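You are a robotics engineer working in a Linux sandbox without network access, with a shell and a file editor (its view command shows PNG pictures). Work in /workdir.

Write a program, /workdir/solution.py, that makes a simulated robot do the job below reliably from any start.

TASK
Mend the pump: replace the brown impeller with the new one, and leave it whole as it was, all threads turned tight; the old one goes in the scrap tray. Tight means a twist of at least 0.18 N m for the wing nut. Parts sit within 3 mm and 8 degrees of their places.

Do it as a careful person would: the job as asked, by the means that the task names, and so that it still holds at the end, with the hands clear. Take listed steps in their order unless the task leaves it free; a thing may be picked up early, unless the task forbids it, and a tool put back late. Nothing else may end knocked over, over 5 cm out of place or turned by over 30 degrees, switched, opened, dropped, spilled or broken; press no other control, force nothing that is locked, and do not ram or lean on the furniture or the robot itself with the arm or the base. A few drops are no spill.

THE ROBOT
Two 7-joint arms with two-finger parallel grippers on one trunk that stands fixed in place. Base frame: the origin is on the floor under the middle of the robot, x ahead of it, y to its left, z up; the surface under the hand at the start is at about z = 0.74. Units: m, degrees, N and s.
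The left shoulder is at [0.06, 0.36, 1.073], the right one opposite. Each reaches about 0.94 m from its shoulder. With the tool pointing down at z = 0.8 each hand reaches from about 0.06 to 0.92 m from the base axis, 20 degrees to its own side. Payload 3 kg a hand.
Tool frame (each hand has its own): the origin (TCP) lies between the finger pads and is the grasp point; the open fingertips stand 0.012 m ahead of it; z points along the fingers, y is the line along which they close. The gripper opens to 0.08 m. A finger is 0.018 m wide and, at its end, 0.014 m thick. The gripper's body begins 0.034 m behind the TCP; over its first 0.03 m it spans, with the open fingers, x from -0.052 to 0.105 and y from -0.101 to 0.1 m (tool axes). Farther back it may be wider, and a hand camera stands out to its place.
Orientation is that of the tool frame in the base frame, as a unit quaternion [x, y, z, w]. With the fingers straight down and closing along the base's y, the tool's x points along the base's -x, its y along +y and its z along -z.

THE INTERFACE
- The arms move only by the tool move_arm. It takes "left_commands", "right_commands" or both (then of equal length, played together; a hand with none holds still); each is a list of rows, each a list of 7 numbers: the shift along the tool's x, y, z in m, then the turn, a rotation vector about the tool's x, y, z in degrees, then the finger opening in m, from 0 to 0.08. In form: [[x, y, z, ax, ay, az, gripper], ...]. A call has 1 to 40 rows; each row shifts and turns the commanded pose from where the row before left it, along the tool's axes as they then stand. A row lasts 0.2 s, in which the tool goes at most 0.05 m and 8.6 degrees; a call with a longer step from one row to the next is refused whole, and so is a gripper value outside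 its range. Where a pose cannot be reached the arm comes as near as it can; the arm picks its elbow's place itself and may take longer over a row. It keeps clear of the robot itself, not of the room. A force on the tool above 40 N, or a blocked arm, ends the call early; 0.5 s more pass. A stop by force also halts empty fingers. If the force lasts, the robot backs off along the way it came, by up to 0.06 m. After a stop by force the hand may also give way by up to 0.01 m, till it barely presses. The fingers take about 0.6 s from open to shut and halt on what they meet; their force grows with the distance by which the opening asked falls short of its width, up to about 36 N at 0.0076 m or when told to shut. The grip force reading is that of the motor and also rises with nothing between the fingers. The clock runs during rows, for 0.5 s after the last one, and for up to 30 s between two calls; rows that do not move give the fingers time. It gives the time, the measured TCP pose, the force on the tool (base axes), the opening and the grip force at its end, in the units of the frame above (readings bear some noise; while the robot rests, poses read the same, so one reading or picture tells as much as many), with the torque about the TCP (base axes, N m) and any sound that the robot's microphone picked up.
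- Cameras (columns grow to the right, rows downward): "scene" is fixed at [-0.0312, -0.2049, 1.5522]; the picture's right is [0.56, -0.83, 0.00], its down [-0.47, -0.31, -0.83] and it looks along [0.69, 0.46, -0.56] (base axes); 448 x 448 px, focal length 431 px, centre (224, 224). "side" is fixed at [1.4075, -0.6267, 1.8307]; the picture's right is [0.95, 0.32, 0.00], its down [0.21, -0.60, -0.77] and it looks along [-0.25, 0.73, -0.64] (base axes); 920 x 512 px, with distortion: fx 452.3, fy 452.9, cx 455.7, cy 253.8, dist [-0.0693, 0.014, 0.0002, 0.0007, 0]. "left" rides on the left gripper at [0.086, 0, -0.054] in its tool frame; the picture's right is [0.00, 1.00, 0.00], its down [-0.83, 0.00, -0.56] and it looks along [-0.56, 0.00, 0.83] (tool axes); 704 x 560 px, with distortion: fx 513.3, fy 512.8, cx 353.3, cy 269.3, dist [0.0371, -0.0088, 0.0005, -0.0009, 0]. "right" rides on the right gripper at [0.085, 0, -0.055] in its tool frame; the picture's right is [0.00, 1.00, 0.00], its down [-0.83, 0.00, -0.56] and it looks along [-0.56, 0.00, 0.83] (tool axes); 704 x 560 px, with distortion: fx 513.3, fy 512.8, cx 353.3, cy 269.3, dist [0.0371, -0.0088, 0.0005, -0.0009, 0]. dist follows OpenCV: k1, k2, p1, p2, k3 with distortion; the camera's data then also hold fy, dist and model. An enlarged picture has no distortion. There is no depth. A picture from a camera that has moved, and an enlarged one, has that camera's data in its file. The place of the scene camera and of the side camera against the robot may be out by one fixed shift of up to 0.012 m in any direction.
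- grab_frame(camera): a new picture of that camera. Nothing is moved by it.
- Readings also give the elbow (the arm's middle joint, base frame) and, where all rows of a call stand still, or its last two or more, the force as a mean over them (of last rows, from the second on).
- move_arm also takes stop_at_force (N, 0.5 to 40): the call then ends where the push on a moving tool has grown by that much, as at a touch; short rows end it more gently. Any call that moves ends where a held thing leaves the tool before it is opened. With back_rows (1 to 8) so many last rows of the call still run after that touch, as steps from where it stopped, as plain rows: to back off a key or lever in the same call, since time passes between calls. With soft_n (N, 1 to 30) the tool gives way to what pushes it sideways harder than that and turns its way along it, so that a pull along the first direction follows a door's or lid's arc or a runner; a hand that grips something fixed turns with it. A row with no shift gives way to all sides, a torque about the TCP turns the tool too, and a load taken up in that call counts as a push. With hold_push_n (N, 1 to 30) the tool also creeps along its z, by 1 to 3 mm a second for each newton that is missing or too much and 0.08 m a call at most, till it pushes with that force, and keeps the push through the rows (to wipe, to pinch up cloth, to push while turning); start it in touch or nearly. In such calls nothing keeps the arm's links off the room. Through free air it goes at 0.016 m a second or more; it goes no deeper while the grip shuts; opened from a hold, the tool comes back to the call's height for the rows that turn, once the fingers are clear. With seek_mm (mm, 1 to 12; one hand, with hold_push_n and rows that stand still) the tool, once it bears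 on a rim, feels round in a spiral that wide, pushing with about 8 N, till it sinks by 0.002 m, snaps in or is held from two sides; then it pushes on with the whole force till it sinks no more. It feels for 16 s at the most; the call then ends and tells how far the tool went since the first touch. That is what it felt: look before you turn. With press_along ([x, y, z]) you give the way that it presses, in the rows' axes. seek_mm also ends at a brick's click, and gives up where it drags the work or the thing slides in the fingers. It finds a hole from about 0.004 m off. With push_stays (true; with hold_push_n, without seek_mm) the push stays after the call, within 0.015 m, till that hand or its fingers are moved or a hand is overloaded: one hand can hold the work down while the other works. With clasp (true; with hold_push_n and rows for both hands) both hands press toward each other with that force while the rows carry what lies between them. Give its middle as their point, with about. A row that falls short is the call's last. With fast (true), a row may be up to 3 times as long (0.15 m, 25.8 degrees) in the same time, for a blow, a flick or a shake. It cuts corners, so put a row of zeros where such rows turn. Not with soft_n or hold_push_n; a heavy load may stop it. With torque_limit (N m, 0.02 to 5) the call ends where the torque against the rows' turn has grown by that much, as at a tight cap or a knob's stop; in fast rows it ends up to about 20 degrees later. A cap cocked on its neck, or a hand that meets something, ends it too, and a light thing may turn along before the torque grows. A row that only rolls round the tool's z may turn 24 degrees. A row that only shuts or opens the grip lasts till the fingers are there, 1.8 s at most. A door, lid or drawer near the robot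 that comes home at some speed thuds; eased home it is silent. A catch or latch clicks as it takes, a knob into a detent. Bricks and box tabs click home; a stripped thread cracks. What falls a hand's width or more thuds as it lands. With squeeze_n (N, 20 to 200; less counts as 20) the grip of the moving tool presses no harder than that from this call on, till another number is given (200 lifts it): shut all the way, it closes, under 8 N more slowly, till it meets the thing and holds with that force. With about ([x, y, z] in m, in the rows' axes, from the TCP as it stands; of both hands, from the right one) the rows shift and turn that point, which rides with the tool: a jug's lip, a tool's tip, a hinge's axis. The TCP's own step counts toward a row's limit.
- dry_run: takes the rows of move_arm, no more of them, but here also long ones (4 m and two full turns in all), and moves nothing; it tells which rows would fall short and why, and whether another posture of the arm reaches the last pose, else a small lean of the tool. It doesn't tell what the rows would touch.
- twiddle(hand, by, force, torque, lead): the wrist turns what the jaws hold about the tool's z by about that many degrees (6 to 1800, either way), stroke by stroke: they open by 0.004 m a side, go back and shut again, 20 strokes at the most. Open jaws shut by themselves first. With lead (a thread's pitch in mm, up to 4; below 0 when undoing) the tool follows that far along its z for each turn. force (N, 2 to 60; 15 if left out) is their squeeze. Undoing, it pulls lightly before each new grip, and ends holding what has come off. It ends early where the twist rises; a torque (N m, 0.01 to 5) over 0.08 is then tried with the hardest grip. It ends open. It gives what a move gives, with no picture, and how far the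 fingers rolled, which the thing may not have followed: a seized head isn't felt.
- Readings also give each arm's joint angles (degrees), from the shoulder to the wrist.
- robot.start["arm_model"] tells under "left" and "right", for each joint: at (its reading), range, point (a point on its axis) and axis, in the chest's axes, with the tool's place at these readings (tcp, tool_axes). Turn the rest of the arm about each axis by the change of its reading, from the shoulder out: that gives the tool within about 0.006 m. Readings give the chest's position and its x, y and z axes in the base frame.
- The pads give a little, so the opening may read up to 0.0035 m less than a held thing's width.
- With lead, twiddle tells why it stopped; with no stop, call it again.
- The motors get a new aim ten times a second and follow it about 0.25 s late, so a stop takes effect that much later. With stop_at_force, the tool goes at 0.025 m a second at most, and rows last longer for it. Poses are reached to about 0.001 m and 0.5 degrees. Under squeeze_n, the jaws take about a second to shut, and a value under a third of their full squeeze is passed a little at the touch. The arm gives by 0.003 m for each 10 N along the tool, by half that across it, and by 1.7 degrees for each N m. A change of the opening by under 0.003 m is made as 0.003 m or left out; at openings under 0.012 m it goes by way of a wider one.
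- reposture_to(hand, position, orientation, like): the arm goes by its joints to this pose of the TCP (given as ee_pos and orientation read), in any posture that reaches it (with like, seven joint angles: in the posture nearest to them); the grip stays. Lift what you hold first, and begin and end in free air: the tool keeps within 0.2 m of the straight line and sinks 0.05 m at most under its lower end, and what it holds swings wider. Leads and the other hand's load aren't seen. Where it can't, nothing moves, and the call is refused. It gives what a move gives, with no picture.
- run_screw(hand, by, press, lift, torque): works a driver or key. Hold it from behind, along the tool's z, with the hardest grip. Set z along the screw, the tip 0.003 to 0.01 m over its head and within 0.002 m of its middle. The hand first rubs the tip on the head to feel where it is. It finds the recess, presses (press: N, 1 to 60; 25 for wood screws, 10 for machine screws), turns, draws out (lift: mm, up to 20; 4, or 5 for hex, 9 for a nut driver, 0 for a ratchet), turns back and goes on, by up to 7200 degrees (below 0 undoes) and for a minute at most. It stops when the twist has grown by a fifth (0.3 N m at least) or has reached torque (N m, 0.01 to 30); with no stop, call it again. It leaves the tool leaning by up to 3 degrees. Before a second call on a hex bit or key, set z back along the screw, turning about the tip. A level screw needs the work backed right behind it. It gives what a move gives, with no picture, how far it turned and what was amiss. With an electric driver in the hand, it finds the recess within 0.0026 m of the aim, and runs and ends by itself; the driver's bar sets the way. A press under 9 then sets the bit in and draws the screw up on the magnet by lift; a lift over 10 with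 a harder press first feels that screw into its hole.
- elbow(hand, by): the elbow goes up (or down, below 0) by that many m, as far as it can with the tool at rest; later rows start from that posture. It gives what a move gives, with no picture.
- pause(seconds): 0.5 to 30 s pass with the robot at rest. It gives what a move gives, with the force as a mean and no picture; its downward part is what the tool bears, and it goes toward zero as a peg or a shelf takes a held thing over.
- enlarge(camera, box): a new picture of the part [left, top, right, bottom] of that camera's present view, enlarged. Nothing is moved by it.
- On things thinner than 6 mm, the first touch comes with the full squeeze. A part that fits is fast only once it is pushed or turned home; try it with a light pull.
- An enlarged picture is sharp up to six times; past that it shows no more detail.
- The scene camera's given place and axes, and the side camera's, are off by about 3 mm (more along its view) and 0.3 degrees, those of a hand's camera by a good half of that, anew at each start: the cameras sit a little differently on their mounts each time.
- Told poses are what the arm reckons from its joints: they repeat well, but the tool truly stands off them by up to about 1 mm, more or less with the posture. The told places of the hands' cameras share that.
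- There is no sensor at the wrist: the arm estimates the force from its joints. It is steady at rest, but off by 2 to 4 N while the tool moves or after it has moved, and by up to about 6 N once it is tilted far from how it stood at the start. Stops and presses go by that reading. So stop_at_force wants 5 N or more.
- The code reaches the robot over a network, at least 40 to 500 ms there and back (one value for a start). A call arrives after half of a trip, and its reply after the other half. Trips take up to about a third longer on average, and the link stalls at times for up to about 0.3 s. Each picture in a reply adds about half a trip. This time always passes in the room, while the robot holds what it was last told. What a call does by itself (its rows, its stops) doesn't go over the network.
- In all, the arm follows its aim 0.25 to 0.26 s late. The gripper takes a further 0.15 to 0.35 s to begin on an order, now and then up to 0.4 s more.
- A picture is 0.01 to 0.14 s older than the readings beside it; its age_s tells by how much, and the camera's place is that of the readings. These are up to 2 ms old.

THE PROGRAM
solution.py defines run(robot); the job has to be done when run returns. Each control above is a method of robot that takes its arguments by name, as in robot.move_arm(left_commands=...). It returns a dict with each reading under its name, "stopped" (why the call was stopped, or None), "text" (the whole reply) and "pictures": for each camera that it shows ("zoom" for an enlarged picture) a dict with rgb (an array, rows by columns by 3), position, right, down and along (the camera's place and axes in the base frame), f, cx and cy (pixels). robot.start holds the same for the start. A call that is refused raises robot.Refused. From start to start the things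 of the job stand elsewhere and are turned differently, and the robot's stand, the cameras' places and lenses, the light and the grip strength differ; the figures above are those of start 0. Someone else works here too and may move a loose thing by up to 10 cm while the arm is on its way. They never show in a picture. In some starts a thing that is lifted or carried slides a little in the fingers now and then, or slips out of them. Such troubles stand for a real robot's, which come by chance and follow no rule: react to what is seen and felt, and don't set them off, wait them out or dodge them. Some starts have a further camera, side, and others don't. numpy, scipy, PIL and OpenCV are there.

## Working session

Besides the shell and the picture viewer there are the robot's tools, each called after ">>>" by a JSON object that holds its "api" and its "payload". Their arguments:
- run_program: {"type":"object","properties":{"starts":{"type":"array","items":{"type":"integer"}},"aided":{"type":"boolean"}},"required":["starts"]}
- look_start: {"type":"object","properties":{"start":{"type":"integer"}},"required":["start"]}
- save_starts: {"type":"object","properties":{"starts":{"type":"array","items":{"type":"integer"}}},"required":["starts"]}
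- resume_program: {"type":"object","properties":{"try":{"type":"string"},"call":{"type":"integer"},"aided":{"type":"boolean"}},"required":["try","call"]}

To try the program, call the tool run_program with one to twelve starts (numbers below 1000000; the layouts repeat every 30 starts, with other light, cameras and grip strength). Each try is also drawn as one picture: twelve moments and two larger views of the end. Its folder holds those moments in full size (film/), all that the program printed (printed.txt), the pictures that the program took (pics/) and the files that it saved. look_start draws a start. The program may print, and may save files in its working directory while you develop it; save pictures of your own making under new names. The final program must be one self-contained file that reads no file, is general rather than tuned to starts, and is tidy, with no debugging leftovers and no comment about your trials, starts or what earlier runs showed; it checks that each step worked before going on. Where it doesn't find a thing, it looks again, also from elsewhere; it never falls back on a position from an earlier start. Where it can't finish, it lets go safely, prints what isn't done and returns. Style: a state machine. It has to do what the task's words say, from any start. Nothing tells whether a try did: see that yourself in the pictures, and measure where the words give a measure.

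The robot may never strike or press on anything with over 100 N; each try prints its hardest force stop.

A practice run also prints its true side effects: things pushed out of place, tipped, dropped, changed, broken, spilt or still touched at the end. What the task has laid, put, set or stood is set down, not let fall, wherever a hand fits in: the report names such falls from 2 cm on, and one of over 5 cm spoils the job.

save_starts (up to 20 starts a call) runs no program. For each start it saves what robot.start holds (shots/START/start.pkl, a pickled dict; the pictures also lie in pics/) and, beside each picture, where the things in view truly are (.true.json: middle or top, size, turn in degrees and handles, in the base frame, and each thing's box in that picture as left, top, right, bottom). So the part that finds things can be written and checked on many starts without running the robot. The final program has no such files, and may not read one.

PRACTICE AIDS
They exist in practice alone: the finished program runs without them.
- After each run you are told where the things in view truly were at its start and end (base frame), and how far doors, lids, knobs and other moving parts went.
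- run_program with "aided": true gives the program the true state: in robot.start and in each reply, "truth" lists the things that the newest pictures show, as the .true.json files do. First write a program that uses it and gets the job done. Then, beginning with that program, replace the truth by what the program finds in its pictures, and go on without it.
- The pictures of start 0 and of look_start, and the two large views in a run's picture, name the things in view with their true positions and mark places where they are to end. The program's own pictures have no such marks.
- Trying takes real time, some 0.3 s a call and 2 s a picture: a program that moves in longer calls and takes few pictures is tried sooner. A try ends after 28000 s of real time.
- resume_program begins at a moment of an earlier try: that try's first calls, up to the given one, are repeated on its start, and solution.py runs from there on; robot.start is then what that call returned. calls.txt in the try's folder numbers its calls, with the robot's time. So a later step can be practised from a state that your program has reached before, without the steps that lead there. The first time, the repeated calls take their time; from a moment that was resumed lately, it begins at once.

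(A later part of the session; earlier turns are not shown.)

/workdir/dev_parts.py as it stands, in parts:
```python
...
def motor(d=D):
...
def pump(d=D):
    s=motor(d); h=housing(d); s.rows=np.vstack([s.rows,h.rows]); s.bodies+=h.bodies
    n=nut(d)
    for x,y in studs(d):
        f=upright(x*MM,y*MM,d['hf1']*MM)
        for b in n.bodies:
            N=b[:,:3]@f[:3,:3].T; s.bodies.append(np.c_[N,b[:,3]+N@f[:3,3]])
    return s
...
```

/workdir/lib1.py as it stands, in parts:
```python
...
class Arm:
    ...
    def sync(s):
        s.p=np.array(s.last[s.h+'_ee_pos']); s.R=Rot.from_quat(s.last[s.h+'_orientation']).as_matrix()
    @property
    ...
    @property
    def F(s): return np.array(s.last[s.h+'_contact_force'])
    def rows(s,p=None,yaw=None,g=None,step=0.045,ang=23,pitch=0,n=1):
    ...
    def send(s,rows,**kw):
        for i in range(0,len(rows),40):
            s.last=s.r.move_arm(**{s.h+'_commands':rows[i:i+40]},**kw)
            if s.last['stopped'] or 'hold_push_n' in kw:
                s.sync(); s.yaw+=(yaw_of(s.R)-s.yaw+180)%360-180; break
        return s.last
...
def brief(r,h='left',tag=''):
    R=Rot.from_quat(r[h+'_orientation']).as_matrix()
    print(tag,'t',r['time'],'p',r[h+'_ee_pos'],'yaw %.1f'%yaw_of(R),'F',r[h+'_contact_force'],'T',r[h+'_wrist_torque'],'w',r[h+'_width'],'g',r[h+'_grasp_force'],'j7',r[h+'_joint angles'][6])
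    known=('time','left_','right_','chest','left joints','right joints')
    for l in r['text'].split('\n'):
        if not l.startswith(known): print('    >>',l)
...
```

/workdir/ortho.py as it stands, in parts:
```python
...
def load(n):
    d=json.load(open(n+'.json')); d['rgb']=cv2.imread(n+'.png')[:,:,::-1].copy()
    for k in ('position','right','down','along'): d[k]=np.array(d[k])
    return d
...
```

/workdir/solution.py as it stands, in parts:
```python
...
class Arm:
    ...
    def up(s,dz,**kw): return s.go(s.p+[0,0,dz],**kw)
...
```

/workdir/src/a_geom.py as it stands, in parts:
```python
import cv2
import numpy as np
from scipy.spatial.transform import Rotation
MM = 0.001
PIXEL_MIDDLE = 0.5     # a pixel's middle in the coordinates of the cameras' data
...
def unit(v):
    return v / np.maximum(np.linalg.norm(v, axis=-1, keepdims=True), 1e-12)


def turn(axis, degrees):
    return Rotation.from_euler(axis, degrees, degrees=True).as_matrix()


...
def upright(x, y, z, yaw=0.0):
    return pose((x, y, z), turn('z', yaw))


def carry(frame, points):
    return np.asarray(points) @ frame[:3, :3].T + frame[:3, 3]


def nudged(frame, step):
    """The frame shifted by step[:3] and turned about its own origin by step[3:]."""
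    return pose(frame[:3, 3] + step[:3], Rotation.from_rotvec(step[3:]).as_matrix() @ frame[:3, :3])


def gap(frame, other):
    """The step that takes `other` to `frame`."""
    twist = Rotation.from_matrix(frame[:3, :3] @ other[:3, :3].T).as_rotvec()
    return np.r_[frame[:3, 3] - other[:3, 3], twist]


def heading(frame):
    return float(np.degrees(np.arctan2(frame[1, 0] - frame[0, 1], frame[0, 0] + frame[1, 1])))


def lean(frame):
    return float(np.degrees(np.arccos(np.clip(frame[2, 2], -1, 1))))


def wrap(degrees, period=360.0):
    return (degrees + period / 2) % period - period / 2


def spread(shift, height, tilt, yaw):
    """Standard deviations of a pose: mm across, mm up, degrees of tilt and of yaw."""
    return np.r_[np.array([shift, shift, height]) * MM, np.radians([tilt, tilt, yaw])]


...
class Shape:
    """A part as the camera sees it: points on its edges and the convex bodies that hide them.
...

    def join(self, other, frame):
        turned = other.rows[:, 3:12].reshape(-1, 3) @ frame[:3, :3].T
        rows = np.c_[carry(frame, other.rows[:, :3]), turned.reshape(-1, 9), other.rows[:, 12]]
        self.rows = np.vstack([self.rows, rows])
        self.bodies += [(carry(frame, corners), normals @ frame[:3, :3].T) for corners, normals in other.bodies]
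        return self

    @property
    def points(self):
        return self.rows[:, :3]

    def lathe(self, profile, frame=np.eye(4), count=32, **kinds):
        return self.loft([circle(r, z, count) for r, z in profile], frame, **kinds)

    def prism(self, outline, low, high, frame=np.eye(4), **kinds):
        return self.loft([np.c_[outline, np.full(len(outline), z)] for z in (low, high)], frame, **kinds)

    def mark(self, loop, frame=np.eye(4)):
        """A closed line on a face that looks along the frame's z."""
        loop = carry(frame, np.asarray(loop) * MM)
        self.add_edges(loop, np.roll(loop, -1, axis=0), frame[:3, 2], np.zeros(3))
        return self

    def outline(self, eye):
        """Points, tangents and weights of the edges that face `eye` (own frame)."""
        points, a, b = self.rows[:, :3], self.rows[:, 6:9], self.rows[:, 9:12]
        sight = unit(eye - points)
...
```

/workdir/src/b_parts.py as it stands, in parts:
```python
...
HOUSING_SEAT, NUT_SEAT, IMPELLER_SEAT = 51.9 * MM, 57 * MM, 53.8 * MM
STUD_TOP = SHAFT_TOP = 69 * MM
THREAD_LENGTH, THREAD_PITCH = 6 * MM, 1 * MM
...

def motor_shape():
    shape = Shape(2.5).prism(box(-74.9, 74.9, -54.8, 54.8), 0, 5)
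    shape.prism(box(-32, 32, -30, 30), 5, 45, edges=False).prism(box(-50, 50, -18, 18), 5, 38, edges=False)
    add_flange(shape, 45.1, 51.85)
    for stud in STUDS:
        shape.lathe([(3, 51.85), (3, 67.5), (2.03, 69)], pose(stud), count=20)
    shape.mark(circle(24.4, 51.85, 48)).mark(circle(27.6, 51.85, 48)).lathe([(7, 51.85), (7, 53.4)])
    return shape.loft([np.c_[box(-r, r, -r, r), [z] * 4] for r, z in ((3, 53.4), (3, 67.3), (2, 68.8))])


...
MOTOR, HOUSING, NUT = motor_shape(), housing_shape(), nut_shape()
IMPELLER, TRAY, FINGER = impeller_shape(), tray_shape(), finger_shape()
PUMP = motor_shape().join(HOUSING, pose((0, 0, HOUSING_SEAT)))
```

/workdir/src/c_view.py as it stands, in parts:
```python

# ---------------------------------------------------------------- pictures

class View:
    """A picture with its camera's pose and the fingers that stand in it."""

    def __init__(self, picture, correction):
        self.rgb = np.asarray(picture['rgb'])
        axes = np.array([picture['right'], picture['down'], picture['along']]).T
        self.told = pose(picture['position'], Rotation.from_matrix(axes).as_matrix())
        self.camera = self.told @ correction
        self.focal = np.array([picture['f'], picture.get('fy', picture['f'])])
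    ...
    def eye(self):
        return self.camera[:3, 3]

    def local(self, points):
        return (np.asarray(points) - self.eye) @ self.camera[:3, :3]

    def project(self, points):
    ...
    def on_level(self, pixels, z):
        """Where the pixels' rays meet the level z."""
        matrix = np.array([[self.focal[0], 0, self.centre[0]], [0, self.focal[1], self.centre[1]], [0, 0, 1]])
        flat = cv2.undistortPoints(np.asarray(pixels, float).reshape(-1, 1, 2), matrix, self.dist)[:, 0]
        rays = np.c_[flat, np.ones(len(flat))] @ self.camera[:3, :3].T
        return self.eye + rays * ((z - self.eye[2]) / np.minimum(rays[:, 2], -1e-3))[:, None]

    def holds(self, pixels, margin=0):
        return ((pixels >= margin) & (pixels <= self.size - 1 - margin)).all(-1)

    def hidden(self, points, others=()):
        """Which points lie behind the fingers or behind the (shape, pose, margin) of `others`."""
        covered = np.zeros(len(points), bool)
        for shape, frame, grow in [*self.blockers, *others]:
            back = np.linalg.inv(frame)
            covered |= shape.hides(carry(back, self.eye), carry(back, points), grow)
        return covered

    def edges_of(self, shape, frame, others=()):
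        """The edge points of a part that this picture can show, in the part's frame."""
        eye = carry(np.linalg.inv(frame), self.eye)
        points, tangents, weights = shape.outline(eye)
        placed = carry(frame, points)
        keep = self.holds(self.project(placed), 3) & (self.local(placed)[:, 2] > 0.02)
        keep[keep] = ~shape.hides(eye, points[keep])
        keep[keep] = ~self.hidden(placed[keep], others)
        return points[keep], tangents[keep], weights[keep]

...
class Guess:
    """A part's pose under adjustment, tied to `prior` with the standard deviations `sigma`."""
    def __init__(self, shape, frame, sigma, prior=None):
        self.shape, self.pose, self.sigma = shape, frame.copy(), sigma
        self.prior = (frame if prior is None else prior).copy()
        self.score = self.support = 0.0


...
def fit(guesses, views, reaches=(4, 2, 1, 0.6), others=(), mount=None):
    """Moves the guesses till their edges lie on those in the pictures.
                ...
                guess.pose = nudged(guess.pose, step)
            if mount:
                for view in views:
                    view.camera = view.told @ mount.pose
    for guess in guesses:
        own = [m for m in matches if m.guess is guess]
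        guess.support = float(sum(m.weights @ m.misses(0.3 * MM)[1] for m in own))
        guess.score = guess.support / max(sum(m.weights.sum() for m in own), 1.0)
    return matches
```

View /workdir/tmp/m.png

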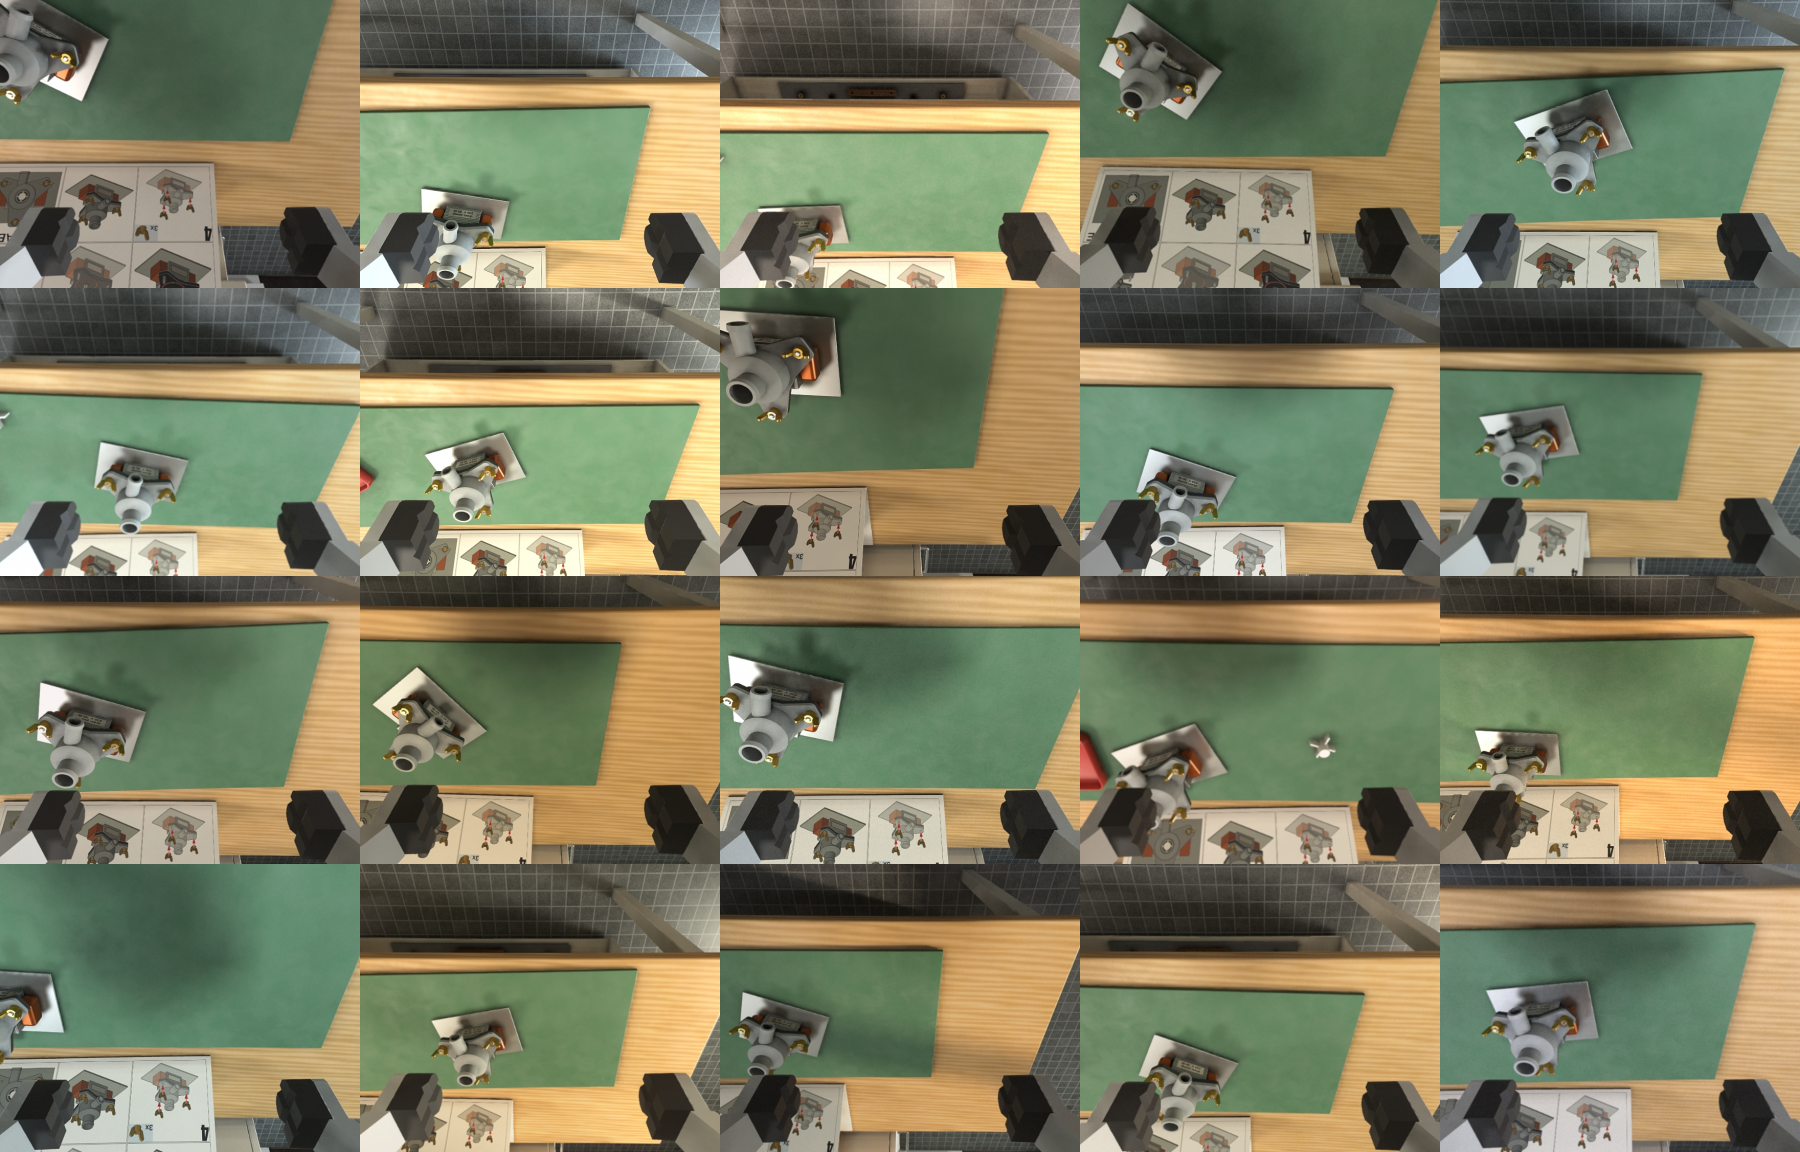

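```bash
cd /workdir; python3 - <<'EOF'
s=open('/workdir/src/a_geom.py').read()
s=s.replace("""    @property
    def points(self):
        return self.rows[:, :3]
""","""    @property
    def points(self):
        return self.rows[:, :3]

    @cached_property
    def middle(self):
        return (self.points.min(0) + self.points.max(0)) / 2 * [0, 0, 1]

    @cached_property
    def radius(self):
        return float(np.linalg.norm(self.points - self.middle, axis=1).max())
""")
s=s.replace("import cv2\n","import copy\nfrom functools import cached_property\n\nimport cv2\n")
s=s.replace('''def nudged(frame, step):''','''def inverse(frame):
    return pose(-frame[:3, 3] @ frame[:3, :3], frame[:3, :3].T)


def raised(frame, height):
    return pose((0, 0, height)) @ frame


def nudged(frame, step):''')
s=s.replace('''def heading(frame):''','''def distance(frame, other):
    return float(np.linalg.norm(frame[:3, 3] - other[:3, 3]))


def heading(frame):''')
open('/workdir/src/a_geom.py','w').write(s)

s=open('/workdir/src/c_view.py').read()
a=s.index('class View:'); b=s.index('    @property\n    def eye')
s=s[:a]+'''def camera_pose(picture):
    axes = np.array([picture['right'], picture['down'], picture['along']]).T
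    return pose(picture['position'], Rotation.from_matrix(axes).as_matrix())


class Camera:
    """A lens at its told pose, moved by the correction found for its mount."""

    def __init__(self, picture, told, correction):
        self.told, self.camera = told, told @ correction
        self.focal = np.array([picture['f'], picture.get('fy', picture['f'])])
        self.centre = np.array([picture['cx'], picture['cy']]) - PIXEL_MIDDLE
        self.dist = np.array(picture.get('dist', np.zeros(5)), float)
        self.size = np.array(np.shape(picture['rgb'])[1::-1])

'''+s[b:]
s=s.replace('''    def hidden(self, points, others=()):''','''    def silhouette(self, shape, frame, size=None, origin=0, zoom=1):
        mask = np.zeros((self.size if size is None else size)[::-1], np.uint8)
        corners = carry(frame, np.vstack([corners for corners, _ in shape.bodies]))
        if self.local(corners)[:, 2].max() > 0.02:
            pixels = np.round((self.project(corners) - origin) * zoom * 8).astype(np.int32)
            for body in np.split(pixels, np.cumsum([len(corners) for corners, _ in shape.bodies])[:-1]):
                cv2.fillConvexPoly(mask, cv2.convexHull(body), 1, shift=3)
        return mask


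def chroma(rgb):
    """Log ratios of red and of blue to green."""
    level = np.log(cv2.GaussianBlur(np.asarray(rgb, np.float32), (0, 0), 1) + 4)
    return level[..., [0, 2]] - level[..., [1]]


def board_tint(rgb):
    """The chroma of the green board in this picture, or None if it shows too little of it."""
    ratios = chroma(rgb)
    green = (ratios[..., 0] < -0.1) & (ratios[..., 1] < -0.05) & (ratios[..., 1] > -0.6)
    return np.median(ratios[green], axis=0) if green.mean() > 0.1 else None


class View(Camera):
    """A picture of a hand camera, with the hand's pose and the fingers that stand in it."""

    def __init__(self, picture, correction, hand, blockers, tint):
        super().__init__(picture, camera_pose(picture), correction)
        self.rgb, self.hand, self.blockers, self.tint = np.asarray(picture['rgb']), hand, blockers, tint
        self.tone = cv2.GaussianBlur(np.sqrt(self.rgb.astype(np.float32) / 255 + 0.02), (0, 0), 0.9)

    def from_hand(self):
        """The same picture with the hand's frame as the world."""
        view, back = copy.copy(self), inverse(self.hand)
        view.told, view.camera, view.hand = back @ self.told, back @ self.camera, np.eye(4)
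        view.blockers = [(shape, back @ frame, grow) for shape, frame, grow in self.blockers]
        return view

    @cached_property
    def colours(self):
        """Masks of the colours, judged against the board's green so that a cast doesn't matter."""
        red, blue = np.moveaxis(chroma(self.rgb) - self.tint, -1, 0)
        green = (abs(red) < 0.12) & (abs(blue) < 0.11)
        return {'green': green,
                'pale': (blue > 0.09) & (red < 0.6) & ~green,
                'brass': (blue < -0.33) & (red < 0.85),
                'brown': (red > 0.25) & (red < 0.85) & (blue < 0.2),
                'red': (red > 0.7) & (blue > -0.15)}

    def covered(self, others=(), margin=3):
        """The pixels taken up by the fingers and by `others`."""
        mask = np.zeros(self.size[::-1], np.uint8)
        for shape, frame, _ in [*self.blockers, *others]:
            mask |= self.silhouette(shape, frame)
        return cv2.dilate(mask, np.ones((2 * margin + 1,) * 2, np.uint8)) > 0

    def sample(self, image, points):
        """The image's values at the points, and which of them the picture holds."""
        pixels = self.project(points)
        inside = self.holds(pixels, 1) & (self.local(points)[..., 2] > 0.02)
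        columns, rows = np.moveaxis(np.clip(np.round(pixels), 0, self.size - 1).astype(int), -1, 0)
        return image[rows, columns], inside

    def hidden(self, points, others=()):''')
s=s.replace("back = np.linalg.inv(frame)","back = inverse(frame)").replace("carry(np.linalg.inv(frame), self.eye)","carry(inverse(frame), self.eye)")
s=s.replace("        self.score = self.support = 0.0\n","        self.score = self.support = self.overlap = 0.0\n")
s=s.replace("    return matches\n","")
s+='''

def overlaps(view, shape, evidence, frames, slack):
    """Slides each pose sideways, by `slack` at most, to where its silhouette best covers the evidence.

    The poses lie close together. Returns (overlap, pose) pairs; an overlap of 1 is a perfect one.
    """
    middle = carry(frames[0], shape.middle)
    scale = view.focal[0] / max(view.local(middle)[2], 0.03)
    zoom = min(1.0, 30 / (shape.radius * scale))
    half, play = int(1.6 * shape.radius * scale * zoom) + 3, int(slack * scale * zoom)
    centre = view.project(middle)
    origin = centre - (half + play) / zoom
    warp = np.array([[zoom, 0, -zoom * origin[0]], [0, zoom, -zoom * origin[1]]])
    window = cv2.warpAffine(cv2.blur(evidence, (int(1 / zoom) | 1,) * 2), warp, (2 * (half + play) + 1,) * 2)
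    found = []
    for frame in frames:
        inside = view.silhouette(shape, frame, np.full(2, 2 * half + 1), centre - half / zoom, zoom)
        ring = cv2.dilate(inside, np.ones((9, 9), np.uint8)) - inside
        template = (inside / max(inside.sum(), 1) - ring / max(ring.sum(), 1)).astype(np.float32)
        _, best, _, at = cv2.minMaxLoc(cv2.matchTemplate(window, template, cv2.TM_CCORR))
        before, after = view.on_level([centre, centre + (np.array(at) - play) / zoom], middle[2])
        found.append((best, pose(after - before) @ frame))
    return found


def locate(view, shape, colour, groups, slack, sigma, others=(), tries=3):
    """The best Guess for a part, starting from groups of rough poses; None if nothing is like it."""
    evidence = np.where(view.covered(others, 0), 0, view.colours[colour] - 0.5).astype(np.float32)
    rough = [pair for frames in groups for pair in overlaps(view, shape, evidence, frames, slack)]
    rough.sort(key=lambda pair: -pair[0])
    reaches = (8, 5, 3, 2, 1) if shape.radius > 0.05 else (3, 2, 1, 0.6)
    guesses = []
    for overlap, frame in rough[:tries]:
        if overlap > 0.15:
            guess = Guess(shape, frame, sigma)
            fit([guess], [view], reaches, others)
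            guess.overlap = overlaps(view, shape, evidence, [guess.pose], 0)[0][0]
            guesses.append(guess)
    return max(guesses, key=lambda guess: guess.score + 0.5 * guess.overlap, default=None)
'''
open('/workdir/src/c_view.py','w').write(s)
EOF
cat > src/d_arm.py <<'EOF'


# ---------------------------------------------------------------- the arms
# Poses of a hand have z up the fingers, y along their closing and the camera on the side of -x:
# a hand that points straight down has an upright pose.

TOOL_AXES = pose(rotation=np.diag([-1.0, 1.0, -1.0]))
WRIST_BACK, WRIST_ASIDE, ARM_SPAN = 0.2071, 0.088, 0.7194
ROLL_RANGE = 148       # degrees that the wrist may roll to either side of its middle
ROW_SHIFT, ROW_TURN, ROW_ROLL = 0.045, 8.0, 23.0
GUARD_FORCE = 12


class Trouble(Exception):
    """A step didn't work; the state that raised it may be tried again."""


class Arm:
    """Queues rows for one arm and keeps track of the pose that it was last told."""

    def __init__(self, robot, side):
        self.robot, self.side, self.reading = robot, side, robot.start
        model = robot.start['arm_model'][side]
        self.shoulder = np.add(robot.start['chest position'], model['point'][0])
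        self.middle_roll = float(np.mean(model['range'][6]))
        self.lens = robot.start['pictures'][side]
        self.mount = inverse(self.pose) @ camera_pose(self.lens)
        self.correction, self.calibrated, self.tint = np.eye(4), False, np.array([-0.26, -0.27])
        self.aim, self.opening, self.queue = self.pose, min(self.width, 0.08), []
        self.load = None

    @property
    def pose(self):
        rotation = Rotation.from_quat(self.reading[self.side + '_orientation']).as_matrix()
        return pose(self.reading[self.side + '_ee_pos'], rotation) @ TOOL_AXES

    @property
    def width(self):
        return self.reading[self.side + '_width']

    @property
    def force(self):
        return np.array(self.reading[self.side + '_contact_force'])

    @property
    def torque(self):
        return self.reading[self.side + '_wrist_torque'][2]

    def middle_yaw(self, position):
        """The hand's yaw at this place with the wrist in the middle of its range."""
        ahead, aside = np.subtract(position[:2], self.shoulder[:2])
        return float(np.degrees(np.arctan2(aside, ahead))) + self.middle_roll

    def roll_of(self, hand):
        return wrap(heading(hand) - self.middle_yaw(hand[:3, 3]))

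    def spare_reach(self, hand):
        back = carry(inverse(hand), self.shoulder) - (0, 0, WRIST_BACK)
        return ARM_SPAN - float(np.hypot(np.hypot(back[0], back[1]) - WRIST_ASIDE, back[2]))

    def reaches(self, hand, spare=0.012):
        return self.spare_reach(hand) >= spare and abs(self.roll_of(hand)) <= ROLL_RANGE

    def within_reach(self, hand):
        """The pose, drawn towards the shoulder as far as it has to be."""
        inward = np.r_[unit(self.shoulder[:2] - hand[:2, 3]), 0] * 0.005
        while self.spare_reach(hand) < 0.015:
            hand = pose(inward) @ hand
        return hand

    def row(self, hand):
        step = gap(TOOL_AXES @ inverse(self.aim) @ hand @ TOOL_AXES, np.eye(4))
        self.queue.append([*np.round(step[:3], 7).tolist(), *np.round(np.degrees(step[3:]), 5).tolist(),
                           float(self.opening)])
        self.aim = hand

    def line(self, goal, pace=ROW_SHIFT):
        start, step = self.aim, gap(goal, self.aim)
        rows = max(np.linalg.norm(step[:3]) / pace, np.degrees(np.linalg.norm(step[3:])) / ROW_TURN)
        count = int(np.ceil(rows - 1e-4))
        for index in range(count):
            self.row(nudged(start, step * (index + 1) / count))
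        return self

    def roll(self, degrees, rise=0.0, pace=ROW_ROLL):
        count = max(1, int(np.ceil(abs(degrees) / pace)))
        for _ in range(count):
            self.row(self.aim @ upright(0, 0, rise / count, degrees / count))
        return self

    def move(self, goal, pace=ROW_SHIFT):
        """A straight line on which the wrist turns the way that its range allows."""
        yaw, goal_yaw = (self.middle_yaw(hand[:3, 3]) + self.roll_of(hand) for hand in (self.aim, goal))
        on_the_way = min(90.0, ROW_TURN * distance(goal, self.aim) / pace)
        extra = goal_yaw - yaw - np.clip(goal_yaw - yaw, -on_the_way, on_the_way)
        if abs(extra) > ROW_TURN:
            self.line(nudged(self.aim, gap(goal @ upright(0, 0, 0, -extra), self.aim) / 2), pace).roll(extra)
        return self.line(goal, pace)

    def rise(self, height, pace=ROW_SHIFT):
        return self.line(self.aim @ pose((0, 0, height)), pace)

    def jaws(self, opening):
        self.opening = opening
        return self.rest(1)

    def rest(self, count=3):
        for _ in range(count):
            self.row(self.aim)
        return self

    def run(self, **limits):
        """Plays the queued rows. True if nothing stopped them."""
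        rows, self.queue = self.queue, []
        for first in range(0, len(rows), 40):
            self.reading = self.robot.move_arm(**{self.side + '_commands': rows[first:first + 40]}, **limits)
            if self.reading['stopped']:
                note('stop', self.side, self.reading['stopped'][:110], self.force, where(self.pose))  # dev
                self.aim = self.pose
                if self.load:
                    self.rest(2)
                    rows, self.queue = self.queue, []
                    self.reading = self.robot.move_arm(**{self.side + '_commands': rows})
                self.check_load()
                return False
        self.check_load()
        return True

    def check_load(self):
        if self.load and not self.load.fits_jaws(self.width):
            part, self.load = self.load, None
            part.place, part.pose = 'lost', self.pose @ part.grip
            raise Trouble(f'the {part.name} slipped out of the fingers')

    def arrive(self, goal):
        """Plays the queued rows through free air and makes sure that they ended at the goal."""
        for _ in range(3):
            if not self.rest().run():
                raise Trouble(f'the {self.side} arm was stopped on its way')
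            miss = gap(goal, self.pose)
            if np.linalg.norm(miss[:3]) < 0.004 and np.linalg.norm(miss[3:]) < np.radians(2):
                return
            note('short', self.side, miss.round(4), where(goal))  # dev
            self.aim = self.pose
            self.move(goal)
        self.aim, self.queue = self.pose, []
        raise Trouble(f'the {self.side} arm cannot get to its place')

    def go(self, goal, pace=ROW_SHIFT):
        self.move(goal, pace).arrive(goal)

    def travel(self, goal, height):
        """Goes to the goal by way of the level `height`."""
        if np.linalg.norm((goal - self.aim)[:2, 3]) > 0.012:
            if self.aim[2, 3] < height:
                self.line(raised(self.aim, height - self.aim[2, 3])).rest(1)
            self.move(raised(goal, max(0.0, height - goal[2, 3]))).rest(1)
        self.go(goal)

    def settle(self, goal):
        """Takes out what the joints' friction leaves of the way to the goal."""
        for _ in range(3):
            miss = gap(goal, self.pose)
            if np.linalg.norm(miss[:2]) < 0.3 * MM and abs(miss[2]) < 0.5 * MM and abs(miss[3:]).max() < 0.008:
                break
            miss[3:] *= abs(miss[3:]) > 0.006
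            self.line(nudged(self.aim, miss)).rest(2).run()
        note('settle', (gap(goal, self.pose)[:3] * 1000).round(1), np.degrees(gap(goal, self.pose)[3:]).round(1))  # dev

    def lower(self, depth, pace=0.005, guard=GUARD_FORCE):
        """Goes gently down the fingers' line. Returns how far it fell short of the depth."""
        start = self.pose
        self.rise(-depth, pace).rest(2).run(stop_at_force=guard)
        return depth + (inverse(start) @ self.pose)[2, 3]

    def look(self, at=None, radius=0.0):
        """A picture of the hand's camera, enlarged round the point `at` if there is one."""
        if at is None:
            picture = self.robot.grab_frame(camera=self.side)['pictures'][self.side]
            tint = board_tint(picture['rgb'])
            self.tint = self.tint if tint is None else tint
        else:
            camera = Camera(self.lens, self.pose @ self.mount, self.correction)
            share = np.clip(radius * camera.focal[0] / camera.local(at)[2] * 2 / camera.size[1], 1 / 6, 1)
            half = camera.size * share / 2
            middle = np.clip(camera.project(at), half, camera.size - half)
            corners = np.round(np.r_[middle - half, middle + half]).astype(int).tolist()
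            picture = self.robot.enlarge(camera=self.side, box=corners)['pictures']['zoom']
        hand = camera_pose(picture) @ inverse(self.mount)
        margin = (0.8 if self.calibrated else 3) * MM
        fingers = [(FINGER, hand @ upright(0, 0, 0, side) @ pose((0, self.width / 2, 0)) @ TOOL_AXES, margin)
                   for side in (0, 180)]
        return View(picture, self.correction, hand, fingers, self.tint)
EOF
cat > src/e_bench.py <<'EOF'


# ---------------------------------------------------------------- what lies on the bench

BOARD_Z, TABLE_Z, TRAY_FLOOR = 0.75, 0.74, 4 * MM
CELL = 0.005
GRID = np.stack(np.meshgrid(np.arange(0.3, 1.0, CELL), np.arange(-0.6, 0.8, CELL), [BOARD_Z], indexing='ij'), -1)[:, :, 0]


class Part:
    """A loose thing: its looks, where it is, and how it is gripped.

    `place` is 'pump', 'bench', 'hand', 'tray' or 'lost'; `grip` is its pose in the hand.
    """

    def __init__(self, name, shape, colour, period, grip_height=0.0, grip_yaws=(), opening=0.0, width=0.0):
        self.name, self.shape, self.colour, self.period = name, shape, colour, period
        self.grip_height, self.grip_yaws, self.opening, self.width = grip_height, grip_yaws, opening, width
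        self.pose, self.place, self.grip = None, 'lost', None

    def fits_jaws(self, width):
        return 0.45 * self.width < width < self.width + 0.004

    @property
    def middle(self):
        return carry(self.pose, self.shape.middle)

    @property
    def is_small(self):
        return self.shape.radius < 0.03

    def turned(self, frame, step):
        """The pose at all yaws that look different."""
        return [frame @ upright(0, 0, 0, yaw) for yaw in np.arange(0, self.period, step)]


def make_nut(number):
    return Part(f'wing nut {number}', NUT, 'brass', 180, 25 * MM, (0, 180), 0.014, 0.0026)


def make_impeller(name, colour):
    return Part(name, IMPELLER, colour, 90, 26.5 * MM, (45, 135, 225, 315, 15, 75, 105, 165, 195, 255, 285, 345),
                0.034, 0.015)


def make_housing():
    return Part('housing', HOUSING, 'pale', 360, 54 * MM, (90, 210, 330, 30, 150, 270), 0.048, 0.028)


class Bench:
    """The parts, and a map of where the board was last seen bare."""

    def __init__(self):
        self.motor = Part('motor', MOTOR, 'pale', 360)
        self.tray = Part('scrap tray', TRAY, 'red', 90)
        self.housing = make_housing()
        self.nuts = [make_nut(number) for number in (1, 2, 3)]
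        self.old, self.new = make_impeller('brown impeller', 'brown'), make_impeller('new impeller', 'pale')
        self.parts = [self.motor, self.tray, self.housing, self.old, self.new, *self.nuts]
        self.bare = np.zeros(GRID.shape[:2], bool)
        self.board = np.zeros(GRID.shape[:2], bool)

    def seat(self, part):
        """The pose in which the part belongs on the motor."""
        if part in self.nuts:
            return self.motor.pose @ pose(STUDS[self.nuts.index(part)] + (0, 0, NUT_SEAT))
        return self.motor.pose @ pose((0, 0, HOUSING_SEAT if part is self.housing else IMPELLER_SEAT))

    def put_motor(self, frame):
        """Moves the motor in the mind's eye, with all that sits on it."""
        for part in self.parts:
            if part.place == 'pump':
                part.pose = frame @ inverse(self.motor.pose) @ part.pose
        self.motor.pose = frame

    def others(self, *but):
        """The known parts as things that hide others."""
        return [(part.shape, part.pose, -0.2 * MM) for part in self.parts
                if part.place != 'lost' and part not in but]

    def survey(self, view):
        """Enters into the map what the picture shows of the board."""
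        green, inside = view.sample(view.colours['green'], GRID)
        clear = inside & ~view.sample(view.covered(self.others(), 6), GRID)[0]
        clear &= np.linalg.norm(GRID - view.eye, axis=-1) < 2.2 * (view.eye[2] - BOARD_Z)
        self.bare[clear] = green[clear]
        self.board |= cv2.morphologyEx((clear & green).astype(np.uint8), cv2.MORPH_OPEN, np.ones((5, 5))) > 0

    def board_outline(self, margin=0.0):
        """The cells within `margin` of the board."""
        mask = np.zeros(GRID.shape[:2], np.uint8)
        cells = np.argwhere(self.board)[:, ::-1].astype(np.int32)
        if len(cells):
            middle, size, angle = cv2.minAreaRect(cells)
            corners = cv2.boxPoints((middle, tuple(np.maximum(np.add(size, 2 * margin / CELL), 1)), angle))
            cv2.fillConvexPoly(mask, np.round(corners).astype(np.int32), 1)
        return mask > 0

    def seeds(self, view, part, shape, count):
        """The places on and by the board where the picture has most of the part's colour."""
        cells = GRID + shape.middle * 0.7
        mask = view.colours[part.colour] & ~view.covered(self.others(part))
        values, inside = view.sample(cv2.blur(mask.astype(np.float32), (5, 5)), cells)
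        values = values * inside
        if not part.is_small:
            values = values * self.board_outline(0.01)
        size = 0.4 * shape.radius / CELL
        blob = cv2.GaussianBlur(values, (0, 0), size) - cv2.GaussianBlur(values, (0, 0), 2.5 * size)
        peaks = (blob >= cv2.dilate(blob, np.ones((2 * int(size) + 3,) * 2))) & (blob > 0.08)
        peaks &= self.board_outline(0.1 if part.is_small else 0.01)
        return GRID[peaks][np.argsort(-blob[peaks])[:count]]

    def obstacles(self, *but):
        """Points on the known parts, and on the leaflet that leans back behind the board."""
        back = GRID[self.board_outline()][:, 0].max() + 0.02
        sideways, height = np.mgrid[-0.6:0.8:0.01, 0:0.27:0.01].reshape(2, -1)
        leaflet = np.c_[back + 0.7 * height, sideways, TABLE_Z + height]
        return np.vstack([leaflet] + [carry(frame, shape.points) for shape, frame, _ in self.others(*but)])

    def room(self, *but):
        """For each cell, the distance to the nearest thing or to the end of the bare board."""
        free = self.bare & self.board_outline()
        for part in self.parts:
            if part.place in ('bench', 'pump') and part not in but:
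                cells = (carry(part.pose, part.shape.points)[:, 1::-1] - GRID[0, 0, 1::-1]) / CELL
                free &= cv2.fillConvexPoly(np.zeros(free.shape, np.uint8), cv2.convexHull(np.round(cells).astype(np.int32)), 1) == 0
        return cv2.distanceTransform(free.astype(np.uint8), cv2.DIST_L2, 5) * CELL


def clearance(hand, opening, obstacles):
    """The least distance of the hand from the obstacles and the board, as it comes down its fingers' line."""
    x, y, z = carry(inverse(hand), obstacles).T
    least = np.inf
    for x0, x1, half, bottom in ((-0.105, 0.052, 0.101, 0.034), (-0.012, 0.012, opening / 2 + 0.03, 0.012),
                                 (-0.009, 0.009, opening / 2 + 0.016, -0.012)):
        gaps = np.maximum([np.maximum(x0 - x, x - x1), abs(y) - half, bottom - z], 0)
        least = min(least, np.linalg.norm(gaps, axis=0).min())
    corners = carry(hand, [(x, y, 0.034) for x in (-0.105, 0.052) for y in (-0.101, 0.101)])
    return float(min(least, corners[:, 2].min() - BOARD_Z))
EOF
```

```text
(no output)
```

```bash
cd /workdir; python3 - <<'EOF'
s=open('/workdir/src/b_parts.py').read()
s=s.replace("""def motor_shape():""","""STUD_PROFILE = [(3, 51.85), (3, 67.5), (2.03, 69)]


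def motor_shape():""").replace("shape.lathe([(3, 51.85), (3, 67.5), (2.03, 69)], pose(stud), count=20)","shape.lathe(STUD_PROFILE, pose(stud), count=20)")
s+="STUD = Shape(0.8).lathe(STUD_PROFILE, count=20)\n"
open('/workdir/src/b_parts.py','w').write(s)
s=open('/workdir/src/d_arm.py').read()
s=s.replace('''    def move(self, goal''','''    def swing(self, pivot, degrees, rise=0.0, pace=ROW_TURN):
        """Turns about the vertical through `pivot`."""
        count = max(1, int(np.ceil(abs(degrees) / pace)))
        for _ in range(count):
            self.row(pose(pivot) @ upright(0, 0, rise / count, degrees / count) @ pose(-pivot) @ self.aim)
        return self

    def move(self, goal''')
open('/workdir/src/d_arm.py','w').write(s)
EOF
cat > src/f_see.py <<'EOF'


# ---------------------------------------------------------------- looking and handling

def is_sure(guess, score=0.6, overlap=0.4):
    return guess is not None and guess.score > score and guess.overlap > overlap and guess.support > 20


def levelled(frame):
    """The pose without a lean that is too small to be real."""
    return upright(*frame[:3, 3], heading(frame)) if lean(frame) < 4 else frame


class Worker:
    """Finds, picks up and sets down the parts with either arm."""

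    def __init__(self, robot):
        self.left, self.right = Arm(robot, 'left'), Arm(robot, 'right')
        self.arm = self.left
        self.bench = Bench()

    # -- getting about

    def other(self, arm):
        return self.right if arm is self.left else self.left

    def safe_height(self, arm):
        tops = [carry(frame, shape.points)[:, 2].max() for shape, frame, _ in self.bench.others(arm.load)]
        return max(tops, default=BOARD_Z + 0.12) + 0.02 + (arm.load.grip_height if arm.load else 0.012)

    def travel(self, arm, goal):
        self.park(self.other(arm))
        arm.travel(goal, self.safe_height(arm))

    def park(self, arm):
        place = upright(0.36, 1.3 * arm.shoulder[1], BOARD_Z + 0.33)
        if distance(place, arm.aim) > 0.02:
            arm.travel(place, BOARD_Z + 0.25)

    def look(self, arm):
        view = arm.look()
        if arm.load:
            arm.load.pose = view.hand @ arm.load.grip
        self.bench.survey(view)
        return view

    def look_down_on(self, arm, point, height, yaw=0.0):
        """A picture with `point` in its middle, taken with the hand `height` above it."""
        back = max(0.0, (height + 0.055) * np.tan(np.radians(29)) - 0.085)
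        self.travel(arm, arm.within_reach(upright(*point, yaw) @ pose((-back, 0, height))))
        return self.look(arm)

    # -- finding

    def spot(self, view, part):
        """Looks for a loose part anywhere in the picture."""
        bench = self.bench
        whole_pump = part is bench.motor and bench.housing.place == 'pump'
        shape = PUMP if whole_pump else part.shape
        seated = [p for p in bench.parts if p.place == 'pump'] if part is bench.motor else []
        others = bench.others(part, *seated)
        seeds = bench.seeds(view, part, shape, 4 if part.is_small else 2, others)
        if part.is_small:
            guess = locate(view, shape, part.colour, [part.turned(pose(seed), 15) for seed in seeds],
                           0.012, spread(10, 2, 1, 15), others)
            if not is_sure(guess, 0.8):
                groups = [[frame @ upright(0, 0, 0, yaw) for attitude in part.attitudes
                           for frame in [pose(seed) @ upright(0, 0, 0, way) @ attitude for way in range(0, 360, 30)]
                           for yaw in part.spins] for seed in seeds]
                leaning = locate(view, shape, part.colour, groups, 0.012, spread(10, 6, 12, 15), others, 8)
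                if leaning and (not guess or leaning.score > guess.score + 0.05):
                    guess = leaning
        else:
            guess = locate(view, shape, part.colour, [part.turned(pose(seed), 8) for seed in seeds],
                           0.05, spread(20, 2, 0.3, 10), others, 6)
        shown('spot ' + part.name, view, guess)  # dev
        return guess if is_sure(guess, 0.4 if part is bench.tray else 0.5, 0.35) else None

    def found(self, part, frame):
        if part is self.bench.motor:
            self.bench.put_motor(frame)
        else:
            part.pose = levelled(frame)
        part.place = 'bench'

    def search_views(self, near):
        """Pictures round the point `near` first, then all along the bench."""
        if near is not None:
            arm = self.arm if self.arm.spare_reach(pose(near)) > -0.05 else self.other(self.arm)
            for roll in (30, -60, 120, -140):
                yield self.look_down_on(arm, (*near[:2], BOARD_Z), 0.24, arm.middle_yaw(near) + roll)
        for arm in (self.arm, self.other(self.arm)):
            side = np.sign(arm.shoulder[1])
            for x, y, height in ((0.42, 0.26, 0.43), (0.42, -0.02, 0.43), (0.6, 0.0, 0.3), (0.6, 0.22, 0.3),
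                                 (0.6, 0.44, 0.3), (0.38, 0.36, 0.28), (0.38, 0.1, 0.28)):
                self.travel(arm, upright(x, side * y, BOARD_Z + height))
                yield self.look(arm)

    def search(self, part):
        near = None if part.pose is None else part.pose[:3, 3]
        part.place = 'lost'
        for view in self.search_views(near):
            guess = self.spot(view, part)
            if guess:
                return self.found(part, guess.pose)
        raise Trouble(f'the {part.name} is nowhere to be seen')

    def refit(self, views, part, sigma):
        """The part's pose adjusted to the pictures, if it still is about where it was."""
        others = self.bench.others(part)
        guess = Guess(part.shape, part.pose, sigma)
        fit([guess], views, (3, 2, 1, 0.6) if part.is_small else (5, 3, 2, 1), others)
        guess.overlap = overlap_of(views[-1], guess, part.colour, others)
        shown('refit ' + part.name, views[-1], guess)  # dev
        return guess if is_sure(guess, 0.4 if part is self.bench.tray else 0.6, 0.3) else None

    def sight_pump(self, view):
        """Measures the pump anew. If it is gone from its place, finds it and gives up the step."""
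        bench = self.bench
        closed = bench.housing.place == 'pump'
        others = bench.others(bench.motor, *[bench.housing, bench.old, bench.new] if closed else [])
        level = upright(*bench.motor.pose[:2, 3], BOARD_Z, heading(bench.motor.pose))
        whole = Guess(PUMP if closed else MOTOR, bench.motor.pose, spread(5, 1, 0.2, 4), level)
        fit([whole], [view], (4, 2, 1, 0.6), others)
        shown('pump', view, whole)  # dev
        if whole.score < 0.5 or whole.support < 60:
            guess = self.spot(view, bench.motor)
            if guess:
                self.found(bench.motor, guess.pose)
            else:
                self.search(bench.motor)
            raise Trouble('the pump was not where it had been')
        bench.put_motor(whole.pose)
        if closed:
            motor = Guess(MOTOR, whole.pose, spread(0.5, 0.05, 0.03, 0.5))
            housing = Guess(HOUSING, bench.seat(bench.housing), spread(0.5, 0.05, 0.03, 0.5))
            fit([motor, housing], [view], (1, 0.6), others)
            bench.put_motor(motor.pose)
            bench.housing.pose = housing.pose

    def calibrate_camera(self, arm, part, shape):
        """Finds how the camera sits on its mount from pictures of one thing with the wrist rolled round."""
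        x, y, top = *part.pose[:2, 3], carry(part.pose, shape.points)[:, 2].max()
        place = arm.within_reach(upright(x, y, max(top + 0.06, self.safe_height(arm))))
        views = []
        for roll in (135, 45, -45, -135):
            self.travel(arm, place @ upright(0, 0, 0, arm.middle_yaw(place[:3, 3]) + roll))
            views.append(self.look(arm))
        others = self.bench.others(part, *[p for p in self.bench.parts if p.place == 'pump' and p not in self.bench.nuts])
        guess = Guess(shape, part.pose, spread(10, 0.3 if lean(part.pose) < 4 else 4, 0.3 if lean(part.pose) < 4 else 8, 8),
                      pose((0, 0, BOARD_Z - part.pose[2, 3] if lean(part.pose) < 4 else 0)) @ levelled(part.pose))
        mount = Guess(None, arm.correction, spread(2.5, 2.5, 0.2, 0.2), np.eye(4))
        fit([guess], views, (10, 7, 5, 3, 2, 1, 0.7), others, mount)
        shown('calibrate', views[1], guess); note('mount', arm.side, where(mount.pose), np.degrees(gap(mount.pose, np.eye(4))[3:]).round(2))  # dev
        if guess.score < 0.5:
            self.search(part)
            raise Trouble(f'the {part.name} could not be measured')
        arm.correction, arm.calibrated = mount.pose, True
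        self.found(part, guess.pose)

    def sight_load(self, arm, view=None):
        """Measures how the part sits between the fingers."""
        part = arm.load
        if view is None:
            view = arm.look(carry(arm.pose @ part.grip, part.shape.middle), 1.3 * part.shape.radius) \
                if part.is_small else self.look(arm)
        seen = view.from_hand()
        sigma = np.r_[np.array([2, 0.6, 1.2]) * MM, np.radians([1.5, 5, 1.5 if part.shape is NUT else 5])]
        guess = Guess(part.shape, part.grip, sigma)
        fit([guess], [seen], (2, 1, 0.6, 0.4) if part.is_small else (4, 2, 1, 0.6))
        if guess.score < 0.7:
            for pitch in (-24, -12, 0, 12, 24):
                for slide in (-0.003, 0.003) if pitch == 0 else (0,):
                    other = Guess(part.shape, pose((0, 0, slide), turn('y', pitch)) @ part.grip, 2.5 * sigma)
                    fit([other], [seen], (6, 4, 2, 1, 0.6))
                    guess = other if other.score > guess.score + 0.04 else guess
        shown('load ' + part.name, seen, guess); note('  grip moved', (gap(guess.pose, part.grip)[:3] * 1000).round(2), np.degrees(gap(guess.pose, part.grip)[3:]).round(1))  # dev
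        if guess.score > 0.45:
            part.grip = guess.pose
        part.pose = view.hand @ part.grip
        return guess.score > 0.45

    # -- picking up

    def grasp_for(self, arm, part, frame=None, goals=()):
        """The best pose of the hand on the part; one that also serves at one of the `goals`. None if there is none."""
        frame = levelled(part.pose if frame is None else frame)
        obstacles = self.bench.obstacles(part, *[self.bench.motor] if part.place == 'pump' else [])
        best, best_merit = None, -np.inf
        for rank, yaw in enumerate(part.grip_yaws):
            grip = upright(0, 0, part.grip_height, yaw)
            hand = frame @ grip
            if arm.reaches(hand) and (not goals or any(arm.reaches(goal @ grip) for goal in goals)):
                room = 0.02 if part.place == 'pump' else clearance(hand, part.opening, obstacles)
                merit = min(room, 0.02) - 0.0004 * rank - 0.00002 * abs(arm.roll_of(hand) - 20 * np.sign(-arm.middle_roll))
                if room > 0.003 and merit > best_merit:
                    best, best_merit = hand, merit
        return best

    def hover(self, arm, part, goals):
        """Brings the open hand over the part, wherever that now is. Returns the grasp."""
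        for _ in range(6):
            grasp = self.grasp_for(arm, part, goals=goals)
            if grasp is None:
                raise Trouble(f'the {arm.side} hand cannot get at the {part.name}')
            arm.opening = part.opening
            self.travel(arm, grasp @ pose((0, 0, 0.07)))
            view = self.look(arm)
            before = part.pose
            if part.place == 'pump':
                self.sight_pump(view)
                return part.pose @ inverse(before) @ grasp
            level = lean(part.pose) < 4
            sigma = spread(5, 0.8, 0.7, 10) if level else spread(5, 4, 8, 10)
            guess = self.refit([view], part, sigma) or self.spot(view, part)
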